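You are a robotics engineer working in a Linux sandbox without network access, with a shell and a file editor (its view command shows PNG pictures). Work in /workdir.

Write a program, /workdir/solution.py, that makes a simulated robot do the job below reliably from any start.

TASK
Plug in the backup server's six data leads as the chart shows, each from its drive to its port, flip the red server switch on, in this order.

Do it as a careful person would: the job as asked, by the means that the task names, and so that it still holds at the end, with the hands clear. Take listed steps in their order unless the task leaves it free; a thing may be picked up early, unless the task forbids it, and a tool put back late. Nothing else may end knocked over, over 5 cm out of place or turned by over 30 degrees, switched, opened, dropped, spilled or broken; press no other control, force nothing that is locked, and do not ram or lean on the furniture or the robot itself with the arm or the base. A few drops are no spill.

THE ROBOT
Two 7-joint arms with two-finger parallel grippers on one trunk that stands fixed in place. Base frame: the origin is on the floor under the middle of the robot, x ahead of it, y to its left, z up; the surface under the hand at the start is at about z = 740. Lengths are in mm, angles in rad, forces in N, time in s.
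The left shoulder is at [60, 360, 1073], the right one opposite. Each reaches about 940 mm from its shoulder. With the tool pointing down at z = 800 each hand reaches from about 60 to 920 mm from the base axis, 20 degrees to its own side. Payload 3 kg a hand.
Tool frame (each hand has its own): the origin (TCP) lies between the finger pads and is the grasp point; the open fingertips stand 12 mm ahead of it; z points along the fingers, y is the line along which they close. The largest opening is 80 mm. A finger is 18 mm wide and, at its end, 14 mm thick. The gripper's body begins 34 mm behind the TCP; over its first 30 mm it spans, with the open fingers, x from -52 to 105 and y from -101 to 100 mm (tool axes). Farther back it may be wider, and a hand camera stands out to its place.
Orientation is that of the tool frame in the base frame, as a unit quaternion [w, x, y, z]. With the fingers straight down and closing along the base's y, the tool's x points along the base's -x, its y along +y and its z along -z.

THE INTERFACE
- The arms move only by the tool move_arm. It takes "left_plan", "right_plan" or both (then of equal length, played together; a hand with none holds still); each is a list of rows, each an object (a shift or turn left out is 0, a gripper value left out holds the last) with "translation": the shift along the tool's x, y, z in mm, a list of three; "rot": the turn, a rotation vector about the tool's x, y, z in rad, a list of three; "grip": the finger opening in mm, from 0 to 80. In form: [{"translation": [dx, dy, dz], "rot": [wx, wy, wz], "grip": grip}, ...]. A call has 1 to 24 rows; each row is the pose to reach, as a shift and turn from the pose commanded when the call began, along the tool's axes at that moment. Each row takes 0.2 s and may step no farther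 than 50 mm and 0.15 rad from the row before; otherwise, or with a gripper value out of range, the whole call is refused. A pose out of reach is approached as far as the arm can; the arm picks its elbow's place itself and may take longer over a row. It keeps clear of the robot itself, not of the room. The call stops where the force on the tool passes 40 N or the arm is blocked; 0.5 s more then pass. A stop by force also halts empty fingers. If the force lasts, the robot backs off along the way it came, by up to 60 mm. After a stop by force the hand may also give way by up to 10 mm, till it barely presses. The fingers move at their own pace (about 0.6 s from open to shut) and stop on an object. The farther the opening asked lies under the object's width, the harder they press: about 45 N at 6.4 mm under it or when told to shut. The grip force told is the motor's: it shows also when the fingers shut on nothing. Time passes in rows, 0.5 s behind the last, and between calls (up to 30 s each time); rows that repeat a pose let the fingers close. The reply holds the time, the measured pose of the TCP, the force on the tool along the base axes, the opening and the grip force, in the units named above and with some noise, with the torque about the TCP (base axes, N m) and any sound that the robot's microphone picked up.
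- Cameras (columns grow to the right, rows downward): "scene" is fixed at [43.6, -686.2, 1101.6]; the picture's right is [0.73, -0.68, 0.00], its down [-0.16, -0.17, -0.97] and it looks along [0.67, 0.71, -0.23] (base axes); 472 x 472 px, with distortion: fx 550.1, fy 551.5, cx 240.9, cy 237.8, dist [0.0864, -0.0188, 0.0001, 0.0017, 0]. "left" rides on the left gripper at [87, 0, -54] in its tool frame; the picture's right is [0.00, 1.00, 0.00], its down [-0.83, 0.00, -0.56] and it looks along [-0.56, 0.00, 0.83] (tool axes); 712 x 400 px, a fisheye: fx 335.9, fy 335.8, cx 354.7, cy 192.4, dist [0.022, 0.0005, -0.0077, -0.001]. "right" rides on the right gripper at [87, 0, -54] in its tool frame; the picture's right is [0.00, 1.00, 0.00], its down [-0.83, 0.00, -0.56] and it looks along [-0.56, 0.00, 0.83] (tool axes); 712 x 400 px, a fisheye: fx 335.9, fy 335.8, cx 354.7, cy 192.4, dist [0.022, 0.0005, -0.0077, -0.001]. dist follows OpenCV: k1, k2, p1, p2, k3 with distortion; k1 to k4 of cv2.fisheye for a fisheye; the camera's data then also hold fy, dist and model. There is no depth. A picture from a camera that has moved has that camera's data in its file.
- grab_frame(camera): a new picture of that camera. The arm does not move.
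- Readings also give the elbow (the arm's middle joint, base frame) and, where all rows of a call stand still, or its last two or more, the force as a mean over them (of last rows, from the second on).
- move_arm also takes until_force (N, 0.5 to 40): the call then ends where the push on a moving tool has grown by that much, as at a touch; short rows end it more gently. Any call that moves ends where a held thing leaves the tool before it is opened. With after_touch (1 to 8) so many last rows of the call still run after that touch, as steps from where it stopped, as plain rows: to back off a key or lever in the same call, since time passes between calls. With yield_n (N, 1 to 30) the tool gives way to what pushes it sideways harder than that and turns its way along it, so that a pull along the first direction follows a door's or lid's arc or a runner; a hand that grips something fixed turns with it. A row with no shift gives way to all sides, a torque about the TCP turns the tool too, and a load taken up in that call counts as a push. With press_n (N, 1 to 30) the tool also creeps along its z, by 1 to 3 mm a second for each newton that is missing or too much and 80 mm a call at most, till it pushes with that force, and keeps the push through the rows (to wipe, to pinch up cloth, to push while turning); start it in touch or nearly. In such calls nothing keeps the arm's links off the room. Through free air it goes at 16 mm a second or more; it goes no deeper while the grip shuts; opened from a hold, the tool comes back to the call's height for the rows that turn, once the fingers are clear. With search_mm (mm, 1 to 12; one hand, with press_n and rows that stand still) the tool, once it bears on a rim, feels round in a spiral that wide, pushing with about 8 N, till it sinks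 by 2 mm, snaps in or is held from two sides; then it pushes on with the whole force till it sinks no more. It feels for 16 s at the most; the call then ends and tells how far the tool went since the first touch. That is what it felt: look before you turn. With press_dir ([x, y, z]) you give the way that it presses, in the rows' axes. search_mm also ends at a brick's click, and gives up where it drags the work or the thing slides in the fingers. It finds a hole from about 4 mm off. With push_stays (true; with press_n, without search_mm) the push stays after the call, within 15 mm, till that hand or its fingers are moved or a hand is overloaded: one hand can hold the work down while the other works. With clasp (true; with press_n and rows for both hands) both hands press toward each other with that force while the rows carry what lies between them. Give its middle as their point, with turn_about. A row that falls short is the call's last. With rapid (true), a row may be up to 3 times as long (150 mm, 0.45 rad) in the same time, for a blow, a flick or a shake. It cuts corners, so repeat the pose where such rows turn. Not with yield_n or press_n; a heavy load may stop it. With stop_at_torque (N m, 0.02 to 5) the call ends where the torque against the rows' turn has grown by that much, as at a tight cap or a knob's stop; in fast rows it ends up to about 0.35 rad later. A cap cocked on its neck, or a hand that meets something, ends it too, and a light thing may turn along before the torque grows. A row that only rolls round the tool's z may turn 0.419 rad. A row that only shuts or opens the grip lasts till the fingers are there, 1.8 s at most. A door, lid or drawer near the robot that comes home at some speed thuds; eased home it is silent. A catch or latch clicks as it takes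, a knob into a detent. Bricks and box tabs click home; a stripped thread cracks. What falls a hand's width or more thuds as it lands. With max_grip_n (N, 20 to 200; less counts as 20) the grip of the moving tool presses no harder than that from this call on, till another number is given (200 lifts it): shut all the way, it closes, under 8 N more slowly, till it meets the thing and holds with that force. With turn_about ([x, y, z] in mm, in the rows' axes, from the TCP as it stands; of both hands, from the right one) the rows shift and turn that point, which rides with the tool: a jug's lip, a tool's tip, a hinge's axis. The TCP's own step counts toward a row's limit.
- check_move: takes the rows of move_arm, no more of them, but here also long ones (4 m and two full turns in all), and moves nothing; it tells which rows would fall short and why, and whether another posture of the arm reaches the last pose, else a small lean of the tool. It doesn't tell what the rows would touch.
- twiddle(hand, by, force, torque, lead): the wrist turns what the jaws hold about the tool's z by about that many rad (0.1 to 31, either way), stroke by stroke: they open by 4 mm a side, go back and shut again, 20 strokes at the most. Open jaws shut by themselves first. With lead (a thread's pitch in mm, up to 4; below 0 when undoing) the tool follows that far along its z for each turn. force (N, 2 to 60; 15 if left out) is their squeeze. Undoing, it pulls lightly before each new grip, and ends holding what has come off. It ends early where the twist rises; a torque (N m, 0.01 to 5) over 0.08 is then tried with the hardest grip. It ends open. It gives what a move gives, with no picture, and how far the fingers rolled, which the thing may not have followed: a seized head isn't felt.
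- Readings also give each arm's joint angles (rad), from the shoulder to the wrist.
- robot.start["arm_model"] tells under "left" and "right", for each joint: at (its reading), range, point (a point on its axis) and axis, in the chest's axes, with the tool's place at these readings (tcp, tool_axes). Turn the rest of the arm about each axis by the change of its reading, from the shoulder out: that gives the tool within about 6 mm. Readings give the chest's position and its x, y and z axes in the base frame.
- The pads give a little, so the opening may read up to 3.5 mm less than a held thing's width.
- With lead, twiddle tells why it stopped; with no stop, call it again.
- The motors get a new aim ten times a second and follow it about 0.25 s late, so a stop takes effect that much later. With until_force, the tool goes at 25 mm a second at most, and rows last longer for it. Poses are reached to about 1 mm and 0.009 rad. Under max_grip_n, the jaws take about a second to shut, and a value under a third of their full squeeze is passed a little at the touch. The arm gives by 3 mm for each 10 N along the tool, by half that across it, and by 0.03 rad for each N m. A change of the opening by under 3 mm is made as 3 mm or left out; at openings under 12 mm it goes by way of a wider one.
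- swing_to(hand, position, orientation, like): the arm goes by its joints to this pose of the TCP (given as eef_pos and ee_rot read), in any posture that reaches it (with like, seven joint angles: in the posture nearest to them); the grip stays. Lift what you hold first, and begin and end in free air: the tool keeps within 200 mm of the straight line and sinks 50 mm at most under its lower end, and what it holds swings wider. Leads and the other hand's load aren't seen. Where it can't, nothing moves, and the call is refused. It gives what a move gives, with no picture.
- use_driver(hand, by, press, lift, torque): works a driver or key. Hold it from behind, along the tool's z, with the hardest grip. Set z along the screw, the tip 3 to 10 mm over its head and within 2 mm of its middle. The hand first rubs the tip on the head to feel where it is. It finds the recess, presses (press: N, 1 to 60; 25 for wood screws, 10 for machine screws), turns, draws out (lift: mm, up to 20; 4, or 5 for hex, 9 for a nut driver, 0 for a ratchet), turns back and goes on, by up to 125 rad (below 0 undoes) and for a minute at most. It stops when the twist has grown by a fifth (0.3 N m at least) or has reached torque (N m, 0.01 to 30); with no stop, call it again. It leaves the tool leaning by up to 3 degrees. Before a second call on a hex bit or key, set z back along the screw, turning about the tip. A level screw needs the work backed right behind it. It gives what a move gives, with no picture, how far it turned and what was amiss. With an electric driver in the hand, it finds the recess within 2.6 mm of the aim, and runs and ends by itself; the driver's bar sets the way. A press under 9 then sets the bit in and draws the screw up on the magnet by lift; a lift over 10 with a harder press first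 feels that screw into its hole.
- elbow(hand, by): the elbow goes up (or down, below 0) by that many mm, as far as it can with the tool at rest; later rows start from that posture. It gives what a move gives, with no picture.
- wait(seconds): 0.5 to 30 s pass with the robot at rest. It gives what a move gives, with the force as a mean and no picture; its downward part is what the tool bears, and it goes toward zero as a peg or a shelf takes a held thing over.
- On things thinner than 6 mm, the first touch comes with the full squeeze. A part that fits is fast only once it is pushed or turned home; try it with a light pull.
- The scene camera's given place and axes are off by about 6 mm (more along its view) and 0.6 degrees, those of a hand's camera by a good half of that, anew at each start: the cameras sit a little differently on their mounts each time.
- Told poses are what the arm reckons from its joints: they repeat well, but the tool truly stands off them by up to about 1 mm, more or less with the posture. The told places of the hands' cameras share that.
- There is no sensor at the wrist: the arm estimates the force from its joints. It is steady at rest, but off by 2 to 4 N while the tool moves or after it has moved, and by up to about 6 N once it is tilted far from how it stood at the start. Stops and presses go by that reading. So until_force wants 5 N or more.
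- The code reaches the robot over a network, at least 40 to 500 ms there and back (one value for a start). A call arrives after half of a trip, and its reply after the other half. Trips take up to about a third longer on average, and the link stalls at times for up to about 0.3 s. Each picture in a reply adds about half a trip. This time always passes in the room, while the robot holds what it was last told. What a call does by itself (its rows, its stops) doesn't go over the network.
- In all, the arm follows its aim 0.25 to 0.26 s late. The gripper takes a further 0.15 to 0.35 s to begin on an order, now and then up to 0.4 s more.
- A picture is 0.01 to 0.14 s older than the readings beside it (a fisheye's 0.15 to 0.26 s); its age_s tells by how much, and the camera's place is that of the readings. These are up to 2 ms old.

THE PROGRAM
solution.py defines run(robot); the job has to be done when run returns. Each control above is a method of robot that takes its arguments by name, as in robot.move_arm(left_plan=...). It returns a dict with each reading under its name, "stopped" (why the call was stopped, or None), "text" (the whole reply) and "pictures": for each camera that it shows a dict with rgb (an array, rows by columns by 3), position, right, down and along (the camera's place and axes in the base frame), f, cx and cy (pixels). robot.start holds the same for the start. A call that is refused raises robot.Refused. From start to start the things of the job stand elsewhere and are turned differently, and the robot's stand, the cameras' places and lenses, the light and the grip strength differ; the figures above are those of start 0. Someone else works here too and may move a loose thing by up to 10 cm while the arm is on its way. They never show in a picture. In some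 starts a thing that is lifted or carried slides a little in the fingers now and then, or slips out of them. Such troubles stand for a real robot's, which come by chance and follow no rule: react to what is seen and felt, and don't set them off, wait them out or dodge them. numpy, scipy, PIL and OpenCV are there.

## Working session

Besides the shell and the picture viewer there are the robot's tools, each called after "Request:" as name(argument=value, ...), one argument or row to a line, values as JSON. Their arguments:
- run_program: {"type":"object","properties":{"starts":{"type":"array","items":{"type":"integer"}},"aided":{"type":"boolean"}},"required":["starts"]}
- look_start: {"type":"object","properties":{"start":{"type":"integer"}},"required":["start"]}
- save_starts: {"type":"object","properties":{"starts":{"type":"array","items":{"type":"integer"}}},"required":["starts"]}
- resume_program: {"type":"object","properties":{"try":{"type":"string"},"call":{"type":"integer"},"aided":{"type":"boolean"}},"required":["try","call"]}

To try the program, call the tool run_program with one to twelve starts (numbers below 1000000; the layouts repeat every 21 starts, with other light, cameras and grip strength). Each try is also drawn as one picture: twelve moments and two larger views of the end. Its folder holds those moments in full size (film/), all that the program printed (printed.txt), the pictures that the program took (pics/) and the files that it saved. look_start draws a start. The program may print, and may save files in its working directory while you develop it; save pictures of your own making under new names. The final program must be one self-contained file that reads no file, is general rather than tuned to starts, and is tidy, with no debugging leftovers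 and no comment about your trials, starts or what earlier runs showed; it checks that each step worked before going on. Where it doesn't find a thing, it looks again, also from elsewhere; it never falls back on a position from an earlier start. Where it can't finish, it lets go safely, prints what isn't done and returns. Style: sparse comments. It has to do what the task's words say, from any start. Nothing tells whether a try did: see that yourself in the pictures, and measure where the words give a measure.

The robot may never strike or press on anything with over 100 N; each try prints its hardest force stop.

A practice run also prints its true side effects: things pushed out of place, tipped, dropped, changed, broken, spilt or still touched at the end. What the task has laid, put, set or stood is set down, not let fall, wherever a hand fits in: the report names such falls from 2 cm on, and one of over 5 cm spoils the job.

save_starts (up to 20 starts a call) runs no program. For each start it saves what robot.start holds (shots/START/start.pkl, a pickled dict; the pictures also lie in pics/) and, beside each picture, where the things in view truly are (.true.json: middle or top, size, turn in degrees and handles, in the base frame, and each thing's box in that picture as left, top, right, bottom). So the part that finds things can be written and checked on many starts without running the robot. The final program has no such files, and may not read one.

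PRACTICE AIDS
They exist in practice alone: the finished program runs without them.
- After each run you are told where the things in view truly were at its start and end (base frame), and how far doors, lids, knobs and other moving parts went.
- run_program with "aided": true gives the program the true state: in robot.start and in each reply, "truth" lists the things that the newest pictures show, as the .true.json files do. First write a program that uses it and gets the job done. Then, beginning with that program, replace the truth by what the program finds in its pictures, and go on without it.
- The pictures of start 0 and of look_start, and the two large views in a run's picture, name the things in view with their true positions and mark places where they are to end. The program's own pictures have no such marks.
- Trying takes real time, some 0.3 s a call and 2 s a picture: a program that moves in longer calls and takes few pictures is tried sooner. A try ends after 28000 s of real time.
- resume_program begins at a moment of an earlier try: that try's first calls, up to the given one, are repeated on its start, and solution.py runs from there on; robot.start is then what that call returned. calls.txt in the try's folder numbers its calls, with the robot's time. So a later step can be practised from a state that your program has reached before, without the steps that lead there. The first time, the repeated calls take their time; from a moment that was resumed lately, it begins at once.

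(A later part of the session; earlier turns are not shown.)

```bash
cd /workdir && ls && wc -l src/*.py && cat dev/build.sh && cat dev/ov.sh && cat src/f_lead.py
```

```text
__pycache__
dev
pics
runs
shots
solution.py
src
start0
v
  321 src/a_core.py
  215 src/b_server.py
  199 src/c_plug.py
   55 src/d_room.py
  134 src/e_room.py
  554 src/f_lead.py
   36 src/z_main.py
 1514 total
#!/bin/bash
cd /workdir; cat src/*.py dev/rec.py "$@" > solution.py; python3 -m py_compile solution.py
#!/bin/bash
# overview of runs: dev/ov.sh 037
cd /workdir; for d in runs/$1*; do echo "== $d"; grep -n -E "# (LEAD|SETBACK|SHOWN.*False)|MOVED|leant|would meet|heard: (pop|thud)|stopped.*(limit|blocked|asked)" $d/log.txt | grep -v "switch_on" | sed -E 's/el\[[^]]*\] q\[[^]]*\]//; s/stops so far[^|]*//; s/; the commanded pose.*//; s/\(the readings[^)]*\)//' | cut -c1-210 | awk '/LEAD/{sub(/ +# LEAD /,""); printf "%s ",$0; n=1; next} {if(n)print ""; n=0; print} END{print ""}' | head -${2:-40}; done
PROBES = np.array([(0, 0), (3, 0), (-3, 0), (6.5, 0), (-6.5, 0), (0, 1), (0, -1)])


class End:
    """One end of a lead: its socket, and the heading and grip of the hand that serves it."""

    def __init__(self, server, socket):
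        self.server, self.socket = server, socket
        self.seated, self.since = False, 0
        self.serve_from(0)

    def serve_from(self, turned):
        """From the side a plug is gripped by its width, from the front by its thickness."""
        self.wide, self.heading = turned != 0, self.server.yaw + turned
        self.width = 16.4 if self.wide else 11.6
        self.grip = grip_frame(self.wide, (50 if self.wide else 47) * DEG)

    def plug(self, height=-SEAT):
        """The plug upright, with its tip so high over the socket's rim."""
        return self.server.carry(Frame(self.socket + (TIP + height) * Z, np.diag([1.0, -1.0, -1.0])))

    def pose(self):
        return tool_for(self.plug(), self.grip, self.heading)


class Lead:
    """One lead and its way from the table into its sockets, an end in each hand."""

    def __init__(self, room, colour, drive, port):
        self.room, self.arms, self.server, self.colour = room, room.arms, room.server, colour
        self.driver = "left" if drive < 3 else "right"
        self.porter = OTHER[self.driver]
        self.drive, self.port = End(self.server, DRIVES[drive]), End(self.server, PORTS[port])
        self.ends = {self.driver: self.drive, self.porter: self.port}
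        self.spot = np.array([np.clip(self.server(-110, 0, 0)[0], 365, 400), 0, 930])
        self.held = {}
        self.caught = set()
        self.empty = {}
        self.shunned = []
        self.snagged = False
        self.trouble = "it does not show in its sockets"

    @property
    def done(self):
        return self.drive.seated and self.port.seated

    def choose_side(self, others):
        """Serve the drive from the side, unless the chart, the arm's reach or another plug forbids it."""
        drive, out = self.drive, OUT[self.driver]
        drive.serve_from(outward(self.driver))
        crowded = any(lead.drive.seated and out * (lead.drive.socket - drive.socket)[1] > 0 for lead in others)
        p, R = drive.pose()
        if crowded or gap((p, R), self.room.chart, CHART_BOXES) < 6 or not self.arms.reaches(self.driver, (p + [8, 0, 140], R)):
            drive.serve_from(0)

    def ready(self, hand, play=8.5):
        """Whether a hand holds its plug so that it can be put in."""
        end = self.ends[hand]
        if hand not in self.caught or hand not in self.arms.gripped or abs(self.arms.width(hand) - end.width) > 1.4:
            return False
        off = end.grip.inner(self.held[hand])
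        return -4 < off.origin[2] < 7 and np.linalg.norm(off.origin[:2]) < play and off.R[2, 2] > np.cos(10 * DEG)

    def on_table(self, view):
        """The lead's plugs that a picture shows on the table, with how sure each is."""
        screens = ((self.server, SERVER_BOXES), (self.room.chart, CHART_BOXES), (self.arms.tool_of(view), FINGER_BOXES))

        def allowed(places):
            free = (places[..., 0] > 300) & (places[..., 0] < 900) & (self.room.inward(places) > 15)
            return free & ~np.any([hidden(view.pos, places, *screen) for screen in screens], 0)

        return [(share, plug) for share, plug in lying_plugs(view, self.colour, allowed) if share > 0.5]

    def best_pick(self, plugs, hands=HANDS, sure=0.0):
        """The (hand, pose, plug) that is surest and leaves the most room, or None."""
        options = []
        for share, plug in plugs:
            axis = unit(plug.R[:, 2] * [1, 1, 0])
            share -= 0.1 * sum(np.linalg.norm(plug.origin - place) < 15 for place in self.shunned)
            for roll, skew in ((0, 0), (-4, 0), (4, 0), (0, -22), (0, 22)) if share > sure else ():
                R = turn(axis * roll * DEG) @ attitude(np.arctan2(-axis[1], -axis[0]) + skew * DEG)
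                pose = plug.origin * [1, 1, 0] + (TABLE + 6) * Z - R[:, 2] * (9 + abs(roll) / 4), R
                room = self.room.clearance(pose)
                for hand in hands:
                    side = np.clip(OUT[hand] * self.server.local(plug.origin)[1], -100, 100)
                    way = np.linalg.norm((pose[0] - self.arms.aim[hand][0])[:2])
                    wrist = spread_of(hand, R) - bearing(hand, pose[0]) / DEG
                    if room > 3 and side > -100 and -112 < wrist < 200:
                        cost = abs(roll) + abs(skew) + min(way, 30) / 4
                        options.append((60 * share + min(room, 15) + side / 10 - cost, hand, pose, plug))
        for _, hand, pose, plug in sorted(options, key=lambda o: -o[0]):
            if self.arms.reaches(hand, (pose[0] + 80 * Z, pose[1]), pose):
                return hand, pose, plug
        return None

    def search(self):
        plugs = [found for hand in HANDS for found in self.on_table(self.arms.look(hand))]
        for x, y in ((400, 350), (420, 80), (680, 400)):
            for hand in HANDS:
                choice = self.best_pick(plugs, sure=0.8)
                if choice:
                    return choice
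                target = np.array([x, y * OUT[hand], TABLE])
                plugs += self.on_table(self.room.view_from(hand, target + [-90, 0, 320], target, straight=False))
                self.room.park(hand)
        choice = self.best_pick(plugs, sure=0.4)
        if choice is None:
            raise Setback(f"no {self.colour} plug was found within reach")
        return choice

    def take(self, hand, pose, plug, least=9.5, most=18.2):
        """Close the last bit of the way and grip; tells whether the hand has something of the right width."""
        arms = self.arms
        arms.move(hand, pose, step=3, rest=1, until_force=12, must=False)
        if np.linalg.norm(arms.pose(hand)[0] - pose[0]) < 4 and least < arms.shut(hand) < most:
            self.held[hand] = Frame(*pose).inner(plug)
            self.caught.discard(hand)
            return True
        arms.open(hand, 26)
        return False

    def pick(self):
        """Take one of the plugs off the table: by its body, or by its tail where the fingers have no room."""
        arms = self.arms
        self.room.park(*HANDS)
        hand, pose, plug = self.search()
        arms.swing(hand, (np.array([pose[0][0], np.clip(pose[0][1], -440, 440), 1040]), pose[1]), grip=25)
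        for height in (80, 80, 120, 80):
            arms.move(hand, (pose[0] + height * Z, pose[1]), rest=2)
            near = [found for found in self.on_table(arms.look(hand)) if np.linalg.norm(found[1].origin - plug.origin) < 130]
            before, seen = pose, self.best_pick(near, [hand], 0.4)
            if seen:
                _, pose, plug = seen
                if np.linalg.norm(pose[0] - before[0]) < 12:
                    break
        p, R = pose
        arms.move(hand, (p + 22 * Z, R), step=30)
        if self.take(hand, pose, plug):
            return self.draw_out(hand, plug)
        tail = p - 28 * plug.R[:, 2] * [1, 1, 0] - 1.5 * Z
        if seen and self.room.clearance((tail, R)) > 3:
            arms.move(hand, (p + 22 * Z, R), step=15)
            arms.move(hand, (tail + 22 * Z, R), grip=15, rest=2)
            if self.take(hand, (tail, R), plug, 1, 8):
                return self.draw_out(hand, plug)
        self.shunned.append(plug.origin)
        raise Setback(f"the {self.colour} plug was not taken")

    def draw_out(self, hand, plug):
        """Draw a loop that lies under the server out along the table, if need be from under a raised foot."""
        arms, helper, (p, R) = self.arms, OTHER[hand], self.arms.aim[hand]
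        loop = self.server.local(plug(lattice([-50, 0, 50], [0], [-140, -180])))[:, :2]
        if not self.snagged and not ((loop > SERVER_BOXES[0][0][:2]) & (loop < SERVER_BOXES[0][1][:2])).all(1).any():
            return
        side, start = np.sign(loop[:, 1].mean()), p + 8 * Z
        way = 240 * R[:, 0] * [1, 1, 0]
        way += max(320 - (p + way)[0], 0) * np.array([1, 1.5 * side, 0])

        # The lean keeps the wrist from its stretched posture, where forces read wrongly.
        leaning = attitude(heading_of(R), -20 * DEG)
        end = self.room.off_shelf(start + way, leaning)[0]

        def pull(via, height, force):
            arms.move(hand, via, (end + height * Z, leaning), step=15, until_force=force, must=False)
            self.snagged = bool(arms.read["stopped"])
            if self.snagged:
                arms.shift(hand, -12 * unit(way), step=15, must=False)

        arms.move(hand, (start + 16 * Z, R))
        early, late = (start + 0.25 * (end - start) + 20 * Z, leaning), (start + 0.45 * (end - start), R)
        pull(early if self.room.clearance(early) > 8 else (late[0] + 20 * Z, R), 25, 7)
        if self.snagged:
            arms.move(hand, (arms.aim[hand][0] * [1, 1, 0] + start[2] * Z, R), step=5, until_force=9, must=False)
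            with self.room.pinched(helper, side) as lift:
                for height in (35, 50):
                    if self.snagged:
                        lift(height)
                        pull(late, 0, 9)
            self.rise(helper, arms.aim[helper][0] + 20 * Z)
        if self.snagged:
            arms.open(hand, 26)
            self.shunned += [arms.aim[hand][0]] * 3
            raise Setback(f"the {self.colour} lead is stuck under the server")

    def hang_pose(self, hand):
        """Where a hand must be for the lead's other plug to hang at the spot."""
        R = attitude(outward(hand))
        drop = 355 if lean_of(self.held[hand]) > 70 * DEG else 320
        return self.spot + 67 * R[:, 0] + drop * Z, R

    def hoist(self, hand):
        """Lift the lead till it hangs free, and bring it to the spot past the server."""
        arms = self.arms
        (p, R), top = arms.aim[hand], self.hang_pose(hand)
        halfway = blend(hand, (p, R), top, 0.5)[1]
        if p[2] < 800:
            y = OUT[hand] * np.clip(OUT[hand] * p[1], max(240 + OUT[hand] * self.server.origin[1], 200), 400)
            beside = np.array([self.spot[0], y, 0])
            off = self.room.off_shelf(p + 60 * Z + 50 * R[:, 0] * (p[0] > 380), R)
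            arms.move(hand, off, (beside + 1050 * Z, halfway), (beside + top[0][2] * Z, top[1]), step=30)
        elif p[2] < 1150:
            arms.move(hand, (p + 60 * Z - 30 * X, R), (np.array([min(p[0], 580), p[1], top[0][2]]), halfway), step=25)
        away = arms.aim[hand][0] - self.spot
        if np.linalg.norm(away[:2]) > 120 or abs(arms.aim[hand][0] - top[0])[2] > 30:
            arms.move(hand, top, step=20)

    def circle(self, hand):
        """Three pictures of the spot."""
        eyes = [self.spot + 195 * attitude(outward(hand, degrees))[:, 0] + 55 * Z for degrees in (146, 123, 100)]
        return [self.room.view_from(hand, eye, self.spot + 10 * Z, straight=False) for eye in eyes]

    def hanging(self, hand):
        """The hanging plug, the bend of its cord, and the pictures that show it with their edges."""
        arms, holder = self.arms, OTHER[hand]
        if self.colour == "white" and hand not in self.empty:
            pose = arms.aim[holder]
            arms.shift(holder, 200 * OUT[holder] * Y, step=25)
            self.empty[hand] = self.circle(hand)
            arms.move(holder, pose, step=20, rest=12)
        for enough in (0.68, 0.62, 0.5):
            views = self.circle(hand)
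            if self.colour == "white":
                masks = [(view, change_map(view, before)) for view, before in zip(views, self.empty[hand])]
            else:
                masks = [(view, hue_map(view.rgb, self.colour)) for view in views]
            edges = [(view, edge_map(view, self.colour)) for view in views]
            plug, shares = hanging_plug(masks, edges, self.spot, (60, 60, 48))
            if shares.min() > enough and shares.mean() > enough + 0.09:
                return plug, cord_bend(masks, plug), edges
        self.empty.clear()
        raise Setback(f"the hanging {self.colour} plug was not seen")

    def twist_for(self, hand, plug, bend, reluctance):
        """How the holder should turn the hanging plug: to face the other hand, with the cord bending away from it."""
        grip, holder = self.ends[hand].grip, OTHER[hand]
        options = []
        for sign in (1, -1):
            R = plug.R @ np.diag([sign, sign, 1]) @ grip.R.T
            toward = max(grip_axes(R, grip)[0] @ bend + abs(R[:, 1] @ bend) / 6 - 1, 0)
            for degrees in np.arange(-357, 360, 3):
                facing = spread_of(hand, turn(Z * degrees * DEG) @ R)
                holding = spread_of(holder, self.arms.aim[holder][1]) - OUT[holder] * degrees
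                if 55 < facing < 146 and -64 < holding < 219:
                    strain = abs(facing - 117) / 15 + max(abs(facing - 102) - 38, 0) / 2 + max(abs(holding - 75) - 120, 0) / 15
                    options.append((toward + strain + reluctance * (degrees != 0) + abs(degrees) / 200, degrees * DEG))
        return min(options)[1]

    def present(self, hand):
        """Have the holder bring the hanging plug to the spot, turned to suit this hand."""
        arms, holder = self.arms, OTHER[hand]
        for reluctance in (2, 4, 7, 12, 20):
            plug, bend, sights = self.hanging(hand)
            twist = self.twist_for(hand, plug, bend, reluctance)
            if twist == 0 and np.linalg.norm(plug.origin - self.spot) < 35:
                return plug, sights
            p, R = arms.aim[holder]
            path = []
            # A little lift on the way makes the plug follow the cord's twist.
            for s in np.linspace(0, 1, int(abs(twist) / 0.13) + 5):
                spin = turn(Z * twist * s)
                place = plug.origin + s * (self.spot - plug.origin) + spin @ (p - plug.origin)
                path.append((np.minimum(place, [np.inf, np.inf, 1300]) + 25 * (1 - s) * Z, spin @ R))
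            arms.move(holder, *path, rest=8, must=False)
        raise Setback(f"the {self.colour} plug would not hang to suit")

    def catch(self, hand):
        """Take the plug that hangs from the other hand."""
        arms, grip = self.arms, self.ends[hand].grip
        arms.swing(hand, (self.spot + [30, 200 * OUT[hand], 80], attitude(outward(hand, 120), 35 * DEG)), grip=50)
        for _ in range(2):
            plug, sights = self.present(hand)
            p, R = tool_for(plug, grip, outward(hand, 120))
            arms.swing(hand, (p + 45 * grip_axes(R, grip)[0], R), rest=0)
            view = arms.look(hand)
            plug, shares = fit_plug(sights + [(view, edge_map(view, self.colour))], plug, [3, 3, 3, 0.1, 0.1, 0.2], (4, 3, 2, 2))
            if shares[-1] > 0.6:
                break
        for _ in range(3):
            p, R = tool_for(plug, grip, outward(hand, 120))
            arms.move(hand, (p, R), step=12, rest=3)
            plug = self.between_fingers(hand, plug)
            self.held[hand] = Frame(*arms.pose(hand)).inner(plug)
            off = grip_axes(np.eye(3), grip) @ (self.held[hand].origin - grip.origin)
            if off[0] > -3.5 and abs(off[2]) < 2:
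                break
        if off[0] < -6 or arms.shut(hand) < 1:
            arms.open(hand, 50)
            arms.shift(hand, 60 * grip_axes(R, grip)[0], step=20)
            raise Setback(f"the hanging {self.colour} plug was missed")
        self.caught.add(hand)
        self.inspect(hand)

    def between_fingers(self, hand, plug):
        view = self.arms.look(hand)
        image = edge_map(view, self.colour)
        ray, axes = unit(plug.origin - view.pos), grip_axes(self.arms.aim[hand][1], self.ends[hand].grip)
        shifts = lattice(np.arange(-4, 19, 2), np.arange(-5, 5.1, 0.5), np.arange(-6, 4.1, 0.5)) @ [ray, axes[1], axes[2]]
        return fit_plug([(view, image)], slide_plug(view, image, plug, shifts), [2, 2, 2, 0.02, 0.02, 0.02], (3, 2, 2))[0]

    def inspect(self, hand):
        """See how the plug sits in the fingers."""
        view = self.arms.look(hand)
        image, tool, wide = edge_map(view, self.colour), self.arms.tool_of(view), self.ends[hand].wide
        plug = tool.carry(Frame(self.held[hand].origin * [1, 0, 1], grip_frame(wide, lean_of(self.held[hand])).R))

        def clear_of_pads(points):
            x, y, z = tool.local(points).T
            return (abs(y) < 4) | ((z + 54) / (87 - x) > 66 / 78 + 0.02)

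        ray, axes = unit(plug.origin - view.pos), grip_axes(tool.R, self.held[hand])
        shifts = lattice([0], np.arange(-1, 1.1, 0.5), np.arange(-8, 8.1, 0.5)) @ [ray, axes[1], axes[2]]
        spread = [0.6, 1.5, 2, 0.02, 0.01, 0.01] if wide else [1.5, 0.6, 2, 0.01, 0.02, 0.01]
        plug, _ = fit_plug([(view, image)], slide_plug(view, image, plug, shifts, clear_of_pads), spread, (4, 3, 2, 2), clear_of_pads)
        self.held[hand] = tool.inner(plug)
        return view

    def abreast(self, hand):
        return self.spot + [0, 110 * OUT[hand], 160], attitude(outward(hand), 25 * DEG)

    def come_abreast(self):
        """Bring the hands side by side, with the lead slack between them."""
        lower, upper = sorted(HANDS, key=lambda h: self.arms.aim[h][0][2])
        p, R = self.hang_pose(upper)
        if self.arms.aim[upper][0][2] > 1200:
            out = self.spot + [0, 50 * OUT[lower], 30], attitude(outward(lower, 100), LEAN)
            now = self.arms.aim[upper]
            self.arms.travel({upper: [(now[0] - 20 * Z, now[1]), (p - 50 * Z, R)], lower: [out, out]})
        self.arms.travel({h: [self.abreast(h)] for h in HANDS}, step=25)

    def let_hang(self, hand):
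        """With both ends held: bring one hand under the other and let its plug go."""
        arms, holder = self.arms, OTHER[hand]
        if arms.aim[hand][0][2] > arms.aim[holder][0][2] - 200:
            self.come_abreast()
            low = self.spot + 25 * Z, attitude(outward(hand, 105), np.clip(lean_of(self.held[hand]), LEAN, 70 * DEG))
            arms.travel({hand: [low], holder: [self.hang_pose(holder)]}, step=25)
        arms.open(hand, 50)
        arms.move(hand, (self.spot + [30, 130 * OUT[hand], 30], attitude(outward(hand, 110), LEAN)), step=30)

    def fetch(self):
        """Get each end into its hand, in the grip that its socket needs."""
        for _ in range(10):
            holders = sorted(self.arms.gripped, key=lambda h: self.arms.aim[h][0][2])
            unready = [h for h in holders if not self.ready(h, 6)]
            if not holders:
                self.pick()
            elif len(holders) == 1:
                self.hoist(holders[0])
                self.catch(OTHER[holders[0]])
            elif unready:
                self.let_hang(unready[0])
            else:
                return
        raise Setback(f"the {self.colour} plugs could not be gripped well")

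    def over(self, hand, height, shift=0.0):
        """The hand's pose that has the tip of its plug so high over the socket."""
        end = self.ends[hand]
        return tool_for(end.plug(height).nudged(shift, 0 * Z), self.held[hand], end.heading)

    def aside(self):
        """Where the port's hand waits while the other is at the drive."""
        p = self.server(70, self.drive.socket[1] + 200 * OUT[self.porter], 1040)
        reach = p - [60, 360 * OUT[self.porter], 1040]
        return p - max(np.linalg.norm(reach) - 750, 0) * unit(reach), attitude(outward(self.porter))

    def to_drive(self):
        arms, driver = self.arms, self.driver
        self.come_abreast()
        high = self.over(driver, 130)
        upright = high[0], attitude(outward(driver), 20 * DEG)
        if self.drive.wide and arms.reaches(driver, upright):
            high = upright
        arms.travel({driver: [high], self.porter: [self.aside()]}, step=30, rest=1)
        self.room.follow([arms.look(h) for h in HANDS])
        arms.move(driver, self.over(driver, 100), self.over(driver, 20), step=25, rest=2)

    def to_port(self):
        arms, hand, front = self.arms, self.porter, self.server.R[:, 0]
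        arms.move(hand, (self.over(hand, 210)[0] - 70 * front, attitude(self.port.heading, 10 * DEG)), step=30, rest=1)
        self.room.follow([arms.look(hand)])
        arms.move(hand, self.over(hand, 70, -70 * front), step=30)
        arms.move(hand, self.over(hand, 20), step=15, rest=2)

    def depth(self, hand):
        tip = Frame(*self.arms.pose(hand))(self.held[hand](TIP * Z))
        return (self.ends[hand].socket - self.server.local(tip))[2]

    def press(self, hand, rock=0.0, **options):
        """Push the plug down, rocking it about its tip if asked, and ease off again; tells whether it snapped in."""
        arms, since = self.arms, len(self.arms.sounds)
        free = arms.force(hand)
        rows = [{"rot": [0, rock * min(1, (i + 1) / 3), 0]} for i in range(8)]
        if rock:
            options["turn_about"] = self.held[hand](TIP * Z).tolist()
        arms.call("move_arm", **{hand + "_plan": rows}, press_dir=(-arms.aim[hand][1][2]).tolist(), **options)
        arms.settle(hand)
        arms.shift(hand, (arms.force(hand) - free) * [0.2, 0.2, 0.3], rest=1, must=False)
        arms.settle(hand)
        return arms.heard("snap", since)

    def port_offset(self, view):
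        """Where the picture that shows the plug has its port: along and across the line of sight."""
        server, count = refit_server([view], self.server)
        off = (server(self.port.socket) - self.server(self.port.socket)) @ attitude(self.port.heading)[:, :2]
        return off * [0.5, 1] * (count >= 50)

    def seat(self, hand):
        """Press the plug home from where it hovers, feeling for the mouth if need be; tells whether it snapped in."""
        across = self.server.R[:, 1]
        start = self.arms.aim[hand][0] @ across
        snapped = self.press(hand, press_n=25) or self.depth(hand) < 14 and self.press(hand, press_n=28, search_mm=2.5)
        for rock in (-5, 10, -15):
            if not snapped and 2 < self.depth(hand) < 14 and abs(self.arms.aim[hand][0] @ across - start) < 5:
                snapped = self.press(hand, rock * DEG, press_n=30)
        return snapped

    def recheck(self, hand):
        """Inspect the held plug; where it seems to have slid, look again against another background."""
        arms, before, (p, R) = self.arms, self.held[hand], self.arms.aim[hand]
        view = self.inspect(hand)
        if np.linalg.norm(self.held[hand].origin - before.origin) > 3:
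            arms.move(hand, (p - 40 * R[:, 2], R), step=15, rest=2)
            self.held[hand] = before
            self.inspect(hand)
            arms.move(hand, self.over(hand, 20), step=15)
        return view

    def insert(self, hand):
        """Try for the socket's mouth, mainly along the line of sight, where the plug's place is least sure."""
        arms, end = self.arms, self.ends[hand]
        for probe in PROBES:
            view = self.recheck(hand)
            if not self.ready(hand, 12):
                break
            shift = attitude(end.heading)[:, :2] @ (probe + self.port_offset(view) if end is self.port else probe)
            arms.move(hand, self.over(hand, 8, shift), self.over(hand, 2, shift), step=8, rest=2)
            end.seated, end.since = self.seat(hand), len(arms.sounds)
            if end.seated:
                return self.leave(hand)
            astray = self.depth(hand) > 14
            p, R = arms.aim[hand]
            arms.move(hand, (p + (15 + max(self.depth(hand), 0)) * Z, R), self.over(hand, 20), step=8, rest=2)
            if astray:
                break
        self.caught.discard(hand)
        raise Setback(f"the {self.colour} plug did not go in")

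    def rise(self, hand, clear, onward=0.0):
        """Take an empty hand up by way of a clear place, dodging any lead that hooks on to it."""
        arms, R = self.arms, self.arms.aim[hand][1]
        back, side = -R[:, 2] * [1, 1, 0], R[:, 1]
        for dodge in (0 * Z, 70 * back, 50 * side + 30 * back, -50 * side + 30 * back, -40 * back):
            start = clear + dodge
            if dodge.any() and self.room.clearance((start, R)) < 5:
                continue
            top = start + max(1070 - start[2], 0) * (Z + 0.1 * back)
            out = top + np.clip(350 - OUT[hand] * top[1], 0, onward) * OUT[hand] * Y
            arms.move(hand, (clear, R), (start, R), (top, R), (out, R), step=25, until_force=11, must=False)
            if not arms.read["stopped"]:
                break
        self.room.park(hand)

    def leave(self, hand):
        """Let go of a seated plug and draw back from it."""
        arms, end = self.arms, self.ends[hand]
        arms.open(hand, end.width + 14)
        arms.settle(hand)
        p, R = arms.aim[hand]
        self.rise(hand, p + 35 * Z if end.wide else p - 45 * R[:, 2])

    def unplug(self, hand):
        """Pull the only seated plug out again, so that the other end can be caught as it hangs."""
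        arms, end = self.arms, self.ends[hand]
        if OTHER[hand] in arms.gripped:
            arms.move(OTHER[hand], self.aside(), step=30)
        end.seated = self.shown(end, self.room.overview(hand))
        if not end.seated:
            return
        p, R = end.pose()
        arms.swing(hand, ((p - 60 * R[:, 2]) * [1, 1, 0] + 1050 * Z, attitude(heading_of(R), 15 * DEG)), grip=end.width + 14)
        arms.move(hand, (p - 24 * R[:, 2], R), step=30, until_force=15)
        if not self.take(hand, (p, R), end.plug()):
            raise Setback(f"the seated {self.colour} plug was not taken")
        since = len(arms.sounds)
        end.seated = not (arms.shift(hand, 30 * Z, step=3, must=False) or arms.heard("pop", since))
        if end.seated:
            raise Setback(f"the {self.colour} plug would not come out")
        if not arms.shift(hand, 150 * Z, step=20, until_force=11, must=False) and arms.read["stopped"]:
            arms.move(hand, (p + 25 * Z, R), step=20, until_force=15, must=False)
            arms.open(hand, end.width + 14)
            raise Setback(f"the hand hooked a lead while it pulled the {self.colour} plug")

    def withdraw(self):
        """Get both hands up into free air after a setback."""
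        arms = self.arms
        for hand in HANDS:
            p, R = arms.aim[hand]
            if hand in arms.gripped and self.ends[hand].seated:
                self.leave(hand)
            elif hand not in arms.gripped:
                arms.open(hand, max(arms.width(hand), 30))
                self.rise(hand, self.room.off_shelf(p - 40 * R[:, 2] * (p[2] < 1000), R)[0], 250)
            elif 800 < p[2] < 930:
                p, R = self.room.off_shelf(p, R)
                arms.move(hand, (p, R), (p * [1, 1, 0] + 930 * Z, R), step=25, must=False)

    def set_down(self):
        """Lay what the hands still hold on the table in front of the server."""
        arms = self.arms
        holders = list(arms.gripped)
        arms.gripped = {}
        for height, options in ((1000, {}), (TABLE + 28, {"until_force": 11})) if holders else ():
            poses = {h: [(self.server(-150, 125 * OUT[h], height), attitude(self.server.yaw))] for h in holders}
            arms.travel(poses, step=20, must=False, **options)
        for hand in holders:
            arms.open(hand, 50)
        self.withdraw()

    def shown(self, end, views):
        """Whether the pictures between them show the plug all the way down in its socket."""
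        plug, covers = end.plug(), []
        for view in views:
            if self.colour == "white":
                image = np.clip(view.rgb.min(2) / 30 - 1.5, 0, 1) * (view.rgb.min(2) > 0.65 * view.rgb.max(2))
            else:
                image = hue_map(view.rgb, self.colour)
            toward = unit((view.pos - plug.origin) * [1, 1, 0])
            bands = [lattice([7], [-3, 0, 3], [z - 1.5, z + 1.5]) @ [toward, np.cross(Z, toward), Z] for z in (-7, 0, 7)]
            covers.append([sample(image, view.project(plug.origin + band)).mean() for band in bands])
        return np.max(covers, 0).min() > (0.45 if self.arms.heard("pop", end.since) else 0.15)

    def connect(self, others):
        """Seat both ends, from whatever state the lead is in."""
        for attempt in range(6):
            try:
                if attempt:
                    self.withdraw()
                self.choose_side(others)
                if self.port.seated and not self.drive.seated:
                    self.unplug(self.porter)
                if self.drive.seated and not self.port.seated and not self.ready(self.porter):
                    self.unplug(self.driver)
                if not self.drive.seated:
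                    self.fetch()
                    self.to_drive()
                    self.insert(self.driver)
                if not self.port.seated:
                    self.to_port()
                    self.insert(self.porter)
                return
            except Setback as why:
                self.trouble = why
        self.set_down()
```

```bash
cd /workdir && cat src/a_core.py
```

```text
"""Plug the backup server's data leads in as its chart shows, then switch it on."""
from contextlib import contextmanager

import cv2
import numpy as np
from scipy.ndimage import map_coordinates
from scipy.optimize import linear_sum_assignment
from scipy.spatial.transform import Rotation

cv2.setNumThreads(1)

X, Y, Z = np.eye(3)
DEG = np.pi / 180
HANDS = ("left", "right")
OUT = {"left": 1, "right": -1}
OTHER = {"left": "right", "right": "left"}
TABLE = 740.0
HUES = {"red": 0, "yellow": 48, "green": 128, "blue": 218, "purple": 276}


class Setback(Exception):
    """A step did not work, and the state has to be looked at anew."""


def unit(v):
    v = np.asarray(v, float)
    return v / (np.linalg.norm(v, axis=-1, keepdims=True) + 1e-12)


def turn(v):
    return Rotation.from_rotvec(v).as_matrix()


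def rotvec(R):
    return Rotation.from_matrix(R).as_rotvec()


def wrap(angle, period=2 * np.pi):
    return (angle + period / 2) % period - period / 2


def attitude(heading, lean=0.0):
    """Fingers down, leaning toward the camera's side, which at heading 0 faces the robot."""
    return turn(Z * heading) @ turn(-Y * lean) @ np.diag([-1.0, 1.0, -1.0])


def outward(hand, degrees=90):
    """The heading that turns a hand's camera so far toward its own side."""
    return -OUT[hand] * degrees * DEG


def heading_of(R):
    return np.arctan2(-R[0, 1], R[1, 1])


def spread_of(hand, R):
    """How far a hand's camera is turned toward its own side, in degrees, along the wrist's range."""
    return wrap(-OUT[hand] * heading_of(R) / DEG - 80, 360) + 80


def bearing(hand, wrist):
    """How far an arm is turned inward at its shoulder."""
    return np.arctan2(360 - OUT[hand] * wrist[1], wrist[0] - 60)


def blend(hand, a, b, s):
    """A pose part of the way from a to b that keeps within the wrist's range."""
    ha, hb = (outward(hand, spread_of(hand, R)) for R in (a[1], b[1]))
    Ra, Rb = turn(-Z * ha) @ a[1], turn(-Z * hb) @ b[1]
    R = turn(Z * (ha + s * (hb - ha))) @ Ra @ turn(s * rotvec(Ra.T @ Rb))
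    return a[0] + s * (b[0] - a[0]), R


def sample(image, uv):
    """Values at pixel places of any shape; zero outside the picture."""
    at = [uv[..., 1], uv[..., 0]]
    if image.ndim == 2:
        return map_coordinates(image, at, order=1)
    return np.stack([map_coordinates(image[..., k], at, order=1) for k in range(image.shape[2])], -1)


def hue_map(rgb, colour):
    """How much each pixel looks like a coloured lead, from 0 to 1."""
    hsv = cv2.cvtColor(rgb.astype(np.float32) / 255, cv2.COLOR_RGB2HSV)
    near = np.clip((30 - abs(wrap(hsv[..., 0] - HUES[colour], 360))) / 10, 0, 1)
    return near * np.clip((hsv[..., 1] - 0.25) / 0.3, 0, 1) * np.clip((hsv[..., 2] - 0.05) / 0.05, 0, 1)


class Frame:
    """A place and axes."""

    def __init__(self, origin, R):
        self.origin, self.R = np.asarray(origin, float), R

    def __call__(self, *points):
        return np.asarray(points if len(points) > 1 else points[0], float) @ self.R.T + self.origin

    def local(self, points):
        return (points - self.origin) @ self.R

    def carry(self, inner):
        """A frame that is given in this one's axes."""
        return Frame(self(inner.origin), self.R @ inner.R)

    def inner(self, outer):
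        return Frame(self.local(outer.origin), self.R.T @ outer.R)

    def nudged(self, shift, spin):
        return Frame(self.origin + shift, turn(spin) @ self.R)

    @property
    def yaw(self):
        return heading_of(self.R)


class View:
    """A picture with its camera."""

    def __init__(self, picture, hand=None):
        self.rgb = np.asarray(picture["rgb"])
        self.hand = hand
        u, _, vt = np.linalg.svd(np.array([picture[k] for k in ("right", "down", "along")], float).T)
        self.told = np.array(picture["position"], float), u @ vt
        self.pos, self.R = self.told
        self.f = np.array([picture["f"], picture.get("fy", picture["f"])])
        self.c = np.array([picture["cx"], picture["cy"]])
        self.k = np.array(picture.get("dist", np.zeros(5)), float)
        self.fisheye = picture.get("model") == "fisheye"

    def correct(self, error):
        pos, R = self.told
        self.pos, self.R = pos + R @ error[:3], R @ turn(error[3:])
        return self

    def pixel(self, q):
        k = self.k
        if self.fisheye:
            r = np.hypot(q[..., 0], q[..., 1]) + 1e-9
            t = np.minimum(np.arctan2(r, q[..., 2]), 1.4)
            s = t * t
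            gain = t * (1 + s * (k[0] + s * (k[1] + s * (k[2] + s * k[3])))) / r
            return q[..., :2] * gain[..., None] * self.f + self.c
        m = q[..., :2] / np.maximum(q[..., 2:], 1.0)
        s = np.minimum((m * m).sum(-1, keepdims=True), 1.0)
        return m * (1 + s * (k[0] + s * k[1])) * self.f + self.c

    def project(self, points):
        return self.pixel((np.asarray(points, float) - self.pos) @ self.R)

    def rays(self, uv):
        """The directions in which a fisheye's pixels look."""
        m, k = (uv - self.c) / self.f, self.k
        t = d = np.linalg.norm(m, axis=-1, keepdims=True) + 1e-9
        for _ in range(4):
            s = t * t
            t = d / (1 + s * (k[0] + s * (k[1] + s * (k[2] + s * k[3]))))
        return np.concatenate([m * np.sin(t) / d, np.cos(t)], -1) @ self.R.T

    def slope(self, points):
        """Pixels moved per mm along the base axes, for each point: n x 3 x 2."""
        return (self.project(points[:, None] + 0.1 * np.eye(3)) - self.project(points)[:, None]) / 0.1

    def inside(self, uv, margin=4):
        h, w = self.rgb.shape[:2]
        return (uv > margin).all(-1) & (uv < [w - 1 - margin, h - 1 - margin]).all(-1)

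    def flat(self, corner, across, down, size, image=None):
        """The picture as it would lie on a plane."""
        cols, rows = np.meshgrid(np.arange(size[0]), np.arange(size[1]))
        uv = self.project(corner + cols[..., None] * across + rows[..., None] * down).astype(np.float32)
        return cv2.remap(self.rgb if image is None else image, uv[..., 0], uv[..., 1], cv2.INTER_LINEAR)


class Arms:
    """Moves, readings and pictures of both hands."""

    def __init__(self, robot):
        self.robot = robot
        self.read = robot.start
        self.aim = {h: self.pose(h) for h in HANDS}
        self.error = {h: np.zeros(6) for h in HANDS}
        self.gripped = {}
        self.sounds = []
        self.mount = {}
        for h in HANDS:
            view = View(robot.start["pictures"][h])
            p, R = self.pose(h)
            self.mount[h] = R.T @ (view.pos - p), R.T @ view.R

    def pose(self, hand):
        w, x, y, z = self.read[hand + "_ee_rot"]
        return np.array(self.read[hand + "_eef_pos"], float), Rotation.from_quat([x, y, z, w]).as_matrix()

    def width(self, hand):
        return self.read[hand + "_grip_width"]

    def call(self, name, **arguments):
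        try:
            self.read = getattr(self.robot, name)(**arguments)
        except self.robot.Refused as why:
            raise Setback(f"{name} was refused: {why}")
        self.sounds += [line for line in self.read["text"].split("\n") if line.startswith("heard")]
        return not self.read["stopped"] and "short by" not in self.read["text"]

    def settle(self, *hands):
        """Take the measured poses as the commanded ones, as the robot does after a stop."""
        for h in hands:
            self.aim[h] = self.pose(h)

    def heard(self, sound, since):
        return any(sound in line for line in self.sounds[since:])

    def check_hold(self):
        slipped = [h for h, width in self.gripped.items() if self.width(h) < min(width - 3, 8) or self.width(h) < 1]
        self.gripped = {h: self.width(h) for h in self.gripped if self.width(h) >= 1}
        if slipped:
            raise Setback(f"the plug slipped out of the {slipped[0]} hand")

    def force(self, hand):
        return np.array(self.read[hand + "_wrist_force"], float)

    def reaches(self, hand, *poses):
        way = [blend(hand, self.aim[hand], poses[0], s) for s in (1 / 3, 2 / 3)] + list(poses)
        return "short" not in self.robot.check_move(**{hand + "_plan": self.rows(hand, way)})["text"]

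    def rows(self, hand, poses):
        p0, R0 = self.aim[hand]
        return [{"translation": (R0.T @ (p - p0)).tolist(), "rot": rotvec(R0.T @ R).tolist()} for p, R in poses]

    def travel(self, paths, step=45.0, grip=None, rest=0, must=True, **options):
        """Take the hands through their lists of poses together; tells whether they arrived."""
        poses = {h: [] for h in paths}
        last = {h: self.aim[h] for h in paths}
        for goals in zip(*paths.values()):
            legs = [(h, last[h], goal) for h, goal in zip(paths, goals)]
            length = max(np.linalg.norm(b[0] - a[0]) for _, a, b in legs)
            angle = max(np.linalg.norm(rotvec(blend(*leg, s)[1].T @ blend(*leg, s + 0.01)[1]))
                        for leg in legs for s in (0, 0.5, 0.99)) * 100
            n = int(max(length / step, angle / 0.14)) + 1
            for h, a, b in legs:
                poses[h] += [blend(h, a, b, (i + 1) / n) for i in range(n)]
                last[h] = b
        total = len(poses[h]) + rest
        size = -(-total // -(-total // 20))
        for first in range(0, total, size):
            part = {h: (poses[h] + [last[h]] * rest)[first:first + size] for h in paths}
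            plans = {h + "_plan": self.rows(h, part[h]) for h in paths}
            if grip is not None:
                for plan in plans.values():
                    plan[0]["grip"] = float(grip)
            arrived = self.call("move_arm", **plans, **options)
            self.aim.update({h: part[h][-1] for h in paths})
            if not arrived:
                self.settle(*(HANDS if self.read["stopped"] else paths))
            self.check_hold()
            if not arrived:
                if must:
                    raise Setback(f"a move ended early: {self.read['stopped'] or 'out of reach'}")
                return False
            for h in paths:
                if OUT[h] * self.read[h + "_elbow"][1] > max(440, OUT[h] * self.aim[h][0][1] + 100):
                    self.call("elbow", hand=h, by=200)
        return True

    def move(self, hand, *poses, **options):
        return self.travel({hand: list(poses)}, **options)

    def swing(self, hand, pose, **options):
        """Go through free air by the joints, to a posture with the elbow upright."""
        p, R = pose
        inward, side = bearing(hand, p - 240 * R[:, 2]), -OUT[hand] * R[1, 2]
        like = [inward, 0, 0, 2.3, side, 1.1, inward - spread_of(hand, R) * DEG - side / 2]
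        x, y, z, w = Rotation.from_matrix(R).as_quat()
        try:
            arrived = self.call("swing_to", hand=hand, position=p.tolist(), orientation=[w, x, y, z], like=like)
        except Setback:
            return self.move(hand, pose, must=False, **options)
        self.aim[hand] = pose if arrived else self.pose(hand)
        self.check_hold()
        if self.read["stopped"]:
            raise Setback(f"a swing ended early: {self.read['stopped']}")
        if options or not arrived:
            self.move(hand, pose, must=False, **options)

    def shift(self, hand, by, **options):
        p, R = self.aim[hand]
        return self.move(hand, (p + by, R), **options)

    def open(self, hand, opening):
        self.gripped.pop(hand, None)
        self.move(hand, self.aim[hand], grip=opening, rest=2, must=False)

    def shut(self, hand):
        self.move(hand, self.aim[hand], grip=0, rest=2, must=False)
        if self.width(hand) >= 1:
            self.gripped[hand] = self.width(hand)
        return self.width(hand)

    def wait(self, seconds):
        self.call("wait", seconds=seconds)
        self.check_hold()

    def look(self, hand):
        picture = self.robot.grab_frame(camera=hand)["pictures"][hand]
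        return View(picture, hand).correct(self.error[hand])

    def tool_of(self, view):
        """The frame of the hand that took a picture."""
        offset, axes = self.mount[view.hand]
        R = view.told[1] @ axes.T
        return Frame(view.told[0] - R @ offset, R)

    def facing(self, hand, eye, target):
        """The hand's pose that puts its camera at the eye, looking at the target."""
        along = unit(target - eye)
        right = unit(np.cross(Z, along))
        offset, axes = self.mount[hand]
        R = np.array([right, np.cross(along, right), along]).T @ axes.T
        return eye - R @ offset, R
```

```bash
cd /workdir && cat src/d_room.py src/e_room.py src/z_main.py; cat dev/full.py
```

```text
HAND_BOXES = [((-9, -30, -34), (9, 30, 12)), ((-20, -101, -100), (20, 101, -34)), ((-53, -21, -89), (-25, 21, -47)),
              ((77, -21, -79), (109, 21, -47)), ((-55, -55, -320), (55, 55, -100))]
HAND_POINTS = np.vstack([lattice(*[np.linspace(a, b, (b - a) // 10 + 2) for a, b in zip(*box)]) for box in HAND_BOXES])
FINGER_BOXES = [((-12, -80, -60), (12, 80, 14))]
CHART_BOXES = [((0, -215, -120), (20, 215, 280))]
LEAN = 48 * DEG


def gap(pose, frame, boxes):
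    """How far a hand in this pose stays from the boxes."""
    points = frame.local(Frame(*pose)(HAND_POINTS))
    return min(np.linalg.norm(points - np.clip(points, low, high), axis=1).min() for low, high in boxes)


def hidden(eye, places, frame, boxes):
    """Which places lie in or behind the boxes."""
    eye = frame.local(eye)
    rays = frame.local(places) - eye + 1e-6
    covered = False
    for low, high in boxes:
        a, b = (low - eye - 3) / rays, (high - eye + 3) / rays
        covered = covered | (np.minimum(a, b).max(-1).clip(0) < np.maximum(a, b).min(-1).clip(None, 1))
    return covered


def table_edge(view, side):
    """How far the table reaches to one side: up to where its strips stop looking alike."""
    strips = np.median(view.flat(np.array([950.0, 380 * side, TABLE]), 4 * side * Y, -4 * X, (100, 150)), 0)
    for i in range(8, 92):
        inner, outer = np.median(strips[i - 8:i], 0), np.median(strips[i:i + 8], 0)
        if np.linalg.norm(outer - inner) > 0.22 * np.linalg.norm(inner):
            break
    return side * (392.0 + 4 * i)


def grip_frame(wide, lean):
    """Where a plug sits in the tool's frame when it is gripped by its width, or else by its thickness."""
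    axis, near = np.array([np.sin(lean), 0, np.cos(lean)]), np.array([np.cos(lean), 0, -np.sin(lean)])
    return Frame(7.5 * axis - 5 * near, np.array([Y, -near, axis] if wide else [near, Y, axis]).T)


def lean_of(grip):
    return np.arctan2(grip.R[0, 2], grip.R[2, 2])


def grip_axes(R, grip):
    """For a tool with these axes: the ways from its plug toward the camera, across the fingers, and toward the tip."""
    return (R @ turn(Y * lean_of(grip))).T


def tool_for(plug, grip, heading=0.0):
    """The hand's pose that has a plug in this grip; of the two, the one nearer to the heading."""
    both = [plug.R @ np.diag([s, s, 1]) @ grip.R.T for s in (1, -1)]
    R = min(both, key=lambda R: abs(wrap(heading_of(R) - heading)))
    return plug.origin - R @ grip.origin, R
class Room:
    """The robot with what it knows of the server and the chart."""

    def __init__(self, robot):
        self.arms = Arms(robot)
        self.server = self.chart = self.edges = None

    def park(self, *hands):
        """Take empty hands up to their own sides, with the elbows upright."""
        for hand in hands:
            y = np.clip(OUT[hand] * self.server.origin[1] + 350, 350, 460) if self.server else 350
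            self.arms.swing(hand, (np.array([470.0, y * OUT[hand], 1070.0]), attitude(0, -8 * DEG)))

    def clearance(self, pose):
        to_shelf = 30 + self.inward(Frame(*pose)(HAND_POINTS)).min()
        return min(gap(pose, self.server, SERVER_BOXES), gap(pose, self.chart, CHART_BOXES), to_shelf)

    def inward(self, places):
        """How far places lie within the table's side edges."""
        return np.minimum(self.edges[0] - places[..., 1], places[..., 1] - self.edges[1])

    def off_shelf(self, p, R):
        """The pose, moved in as far as is needed to have the whole hand over the table."""
        return p - np.sign(p[1]) * max(10 - self.inward(Frame(p, R)(HAND_POINTS)).min(), 0) * Y, R

    def view_from(self, hand, eye, target, straight=True):
        pose = self.arms.facing(hand, eye, target)
        if straight:
            self.arms.move(hand, pose, rest=2, must=False)
        else:
            self.arms.swing(hand, pose, rest=0)
        return self.arms.look(hand)

    def survey(self):
        """Find the server and the chart, calibrate the cameras on the labels, and read the chart."""
        arms = self.arms
        server = spot_server([arms.look(h) for h in HANDS])
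        self.park(*HANDS)
        self.edges = [table_edge(arms.look(h), OUT[h]) for h in HANDS]
        for hand, y in (("left", 100), ("right", -150), ("right", 0)):
            if server is None:
                server = spot_server([self.view_from(hand, np.array([430, y, 1120]), np.array([600, y, TABLE]))])
                self.park(hand)
        if server is None:
            raise Setback("the server was not found")
        views, boards = [], []
        for hand in HANDS:
            o = OUT[hand]
            for eye, target in (((50, 250 * o, 940), (80, 60 * o, 820)), ((0, 60 * o, 1000), (110, 40 * o, 840)),
                                ((-150, 40 * o, 860), (0, 20 * o, 795)), ((-170, 20 * o, 960), (40, 0, 800))):
                views.append(self.view_from(hand, *server(eye, target)))
                if len(views) < 3:
                    server = align_server(views, server)
            boards.append(self.view_from(hand, *server((-110, 70 * o, 1020), (300, 70 * o, 975))))
            self.park(hand)
        self.server, arms.error, share = calibrate(views, align_server(views, server, 5))
        if share < 0.1:
            raise Setback("the server's labels were not found")
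        labels = views[2:4] + views[6:]
        for hand in HANDS * 2:
            view = boards.pop(0).correct(arms.error[hand])
            self.chart = find_chart(view, self.server) or self.chart
            rows = self.chart and read_chart(view, self.chart, labels, self.server)
            if rows:
                return rows
            middle = self.chart(0, 0, 125) if self.chart else self.server(300, 200 * OUT[hand], 975)
            boards.append(self.view_from(hand, middle + [-390, 0, 70], middle))
            self.park(hand)
        raise Setback("the chart could not be read")

    def follow(self, views):
        """Keep up with the server, which a taut lead can drag along."""
        server, count = refit_server(views, self.server, 5)
        for rough in (self.server, spot_server(views) or self.server):
            other, more = refit_server(views, align_server(views, rough), 5)
            if more > 1.3 * count + 15:
                server, count = other, more
        if count < 50:
            raise Setback("the server is no longer seen in its place")
        server.origin[2] = self.server.origin[2]
        if np.linalg.norm(server(*PORTS, *DRIVES) - self.server(*PORTS, *DRIVES), axis=1).max() > 5:
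            self.server.origin, self.server.R = server.origin, server.R

    def overview(self, *hands):
        """Pictures that between them show every socket."""
        views = []
        for hand in hands:
            o = OUT[hand]
            for eye, target in (((-170, 70 * o, 920), (30, 40 * o, 810)), ((-110, 190 * o, 980), (60, 40 * o, 820)),
                                ((-70, 90 * o, 1060), (110, 50 * o, 850))):
                views.append(self.view_from(hand, *self.server(eye, target)))
            self.park(hand)
        self.follow(views)
        return views

    @contextmanager
    def pinched(self, hand, side):
        """Pinch a side wall of the server's case; gives a function that raises its front by so much."""
        arms, R = self.arms, attitude(self.server.yaw + np.pi)
        p = self.server(WALL * [1, side, 1]) + 12 * Z

        def lift(height):
            pose = p + self.server.R @ [0.2 * height, 0, height], R @ turn(-Y * 0.2 * height * DEG)
            arms.move(hand, pose, step=2, rest=2, must=False)

        arms.swing(hand, (p + 240 * Z, R), grip=12)
        arms.move(hand, (p + 20 * Z, R), step=35, rest=1)
        arms.move(hand, (p, R), step=3, until_force=8, must=False)
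        arms.move(hand, arms.aim[hand], grip=0, rest=2)
        try:
            yield lift
        finally:
            lift(-4)
            arms.open(hand, 12)

    def lamp_lit(self, hand):
        view = self.arms.look(hand)
        lamp, housing = sample(view.rgb[..., 1].astype(float), view.project(self.server(LAMP, LAMP + 9 * Y)))
        return lamp > housing + 80

    def switch_on(self):
        """Press the rocker's raised end with the fingertips' edge; tells whether the server came on."""
        arms, hand, R = self.arms, "right", attitude(self.server.yaw, 15 * DEG)
        on, since = False, len(arms.sounds)
        for back, force in ((0, 15), (1.5, 25), (-1.5, 35)):
            touch = self.server(ROCKER + back * X) - 12 * R[:, 2] - 9 * R[:, 0]
            arms.move(hand, (touch + 90 * Z + 40 * R[:, 0], R), (touch + 4 * Z, R), step=25, grip=0, rest=2)
            arms.move(hand, (touch - (5 + force / 4) * Z, R), step=2, rest=2, until_force=force, must=False)
            arms.move(hand, (touch + 60 * Z, R), step=15, rest=2)
            on = self.lamp_lit(hand)
            if on:
                break
        self.park(hand)
        return on or arms.heard("click", since)


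def plug_in(room):
    """Connect the leads from the middle drives outward and check them; gives those that are not in."""
    rows = sorted(room.survey(), key=lambda row: (2, 3, 1, 0, 4, 5).index(row[1]))
    leads = missing = [Lead(room, *row) for row in rows]
    for _ in range(3):
        for lead in missing:
            lead.connect(leads)
            if not lead.done:
                room.overview(*HANDS)
        progress = any(lead.done for lead in missing)
        views = room.overview(*HANDS)
        for lead in leads:
            for end in lead.ends.values():
                end.seated = end.seated and lead.shown(end, views)
        missing = [lead for lead in leads if not lead.done]
        if not missing or not progress:
            break
    return missing


def run(robot):
    room = Room(robot)
    try:
        missing = plug_in(room)
        for lead in missing:
            print(f"Not done: the {lead.colour} lead is not plugged in: {lead.trouble}.")
        if missing:
            print("Not done: the switch was left off.")
        elif room.switch_on():
            print("All six leads are plugged in, and the server is on.")
        else:
            print("Not done: the leads are plugged in, but the switch did not come on.")
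    except Setback as why:
        print(f"Not done: {why}. The leads may be incomplete, and the server is not known to be on.")
_run=run
def run(robot):
    try: _run(robot)
    except Exception: print(_tb.format_exc()[-900:])
```

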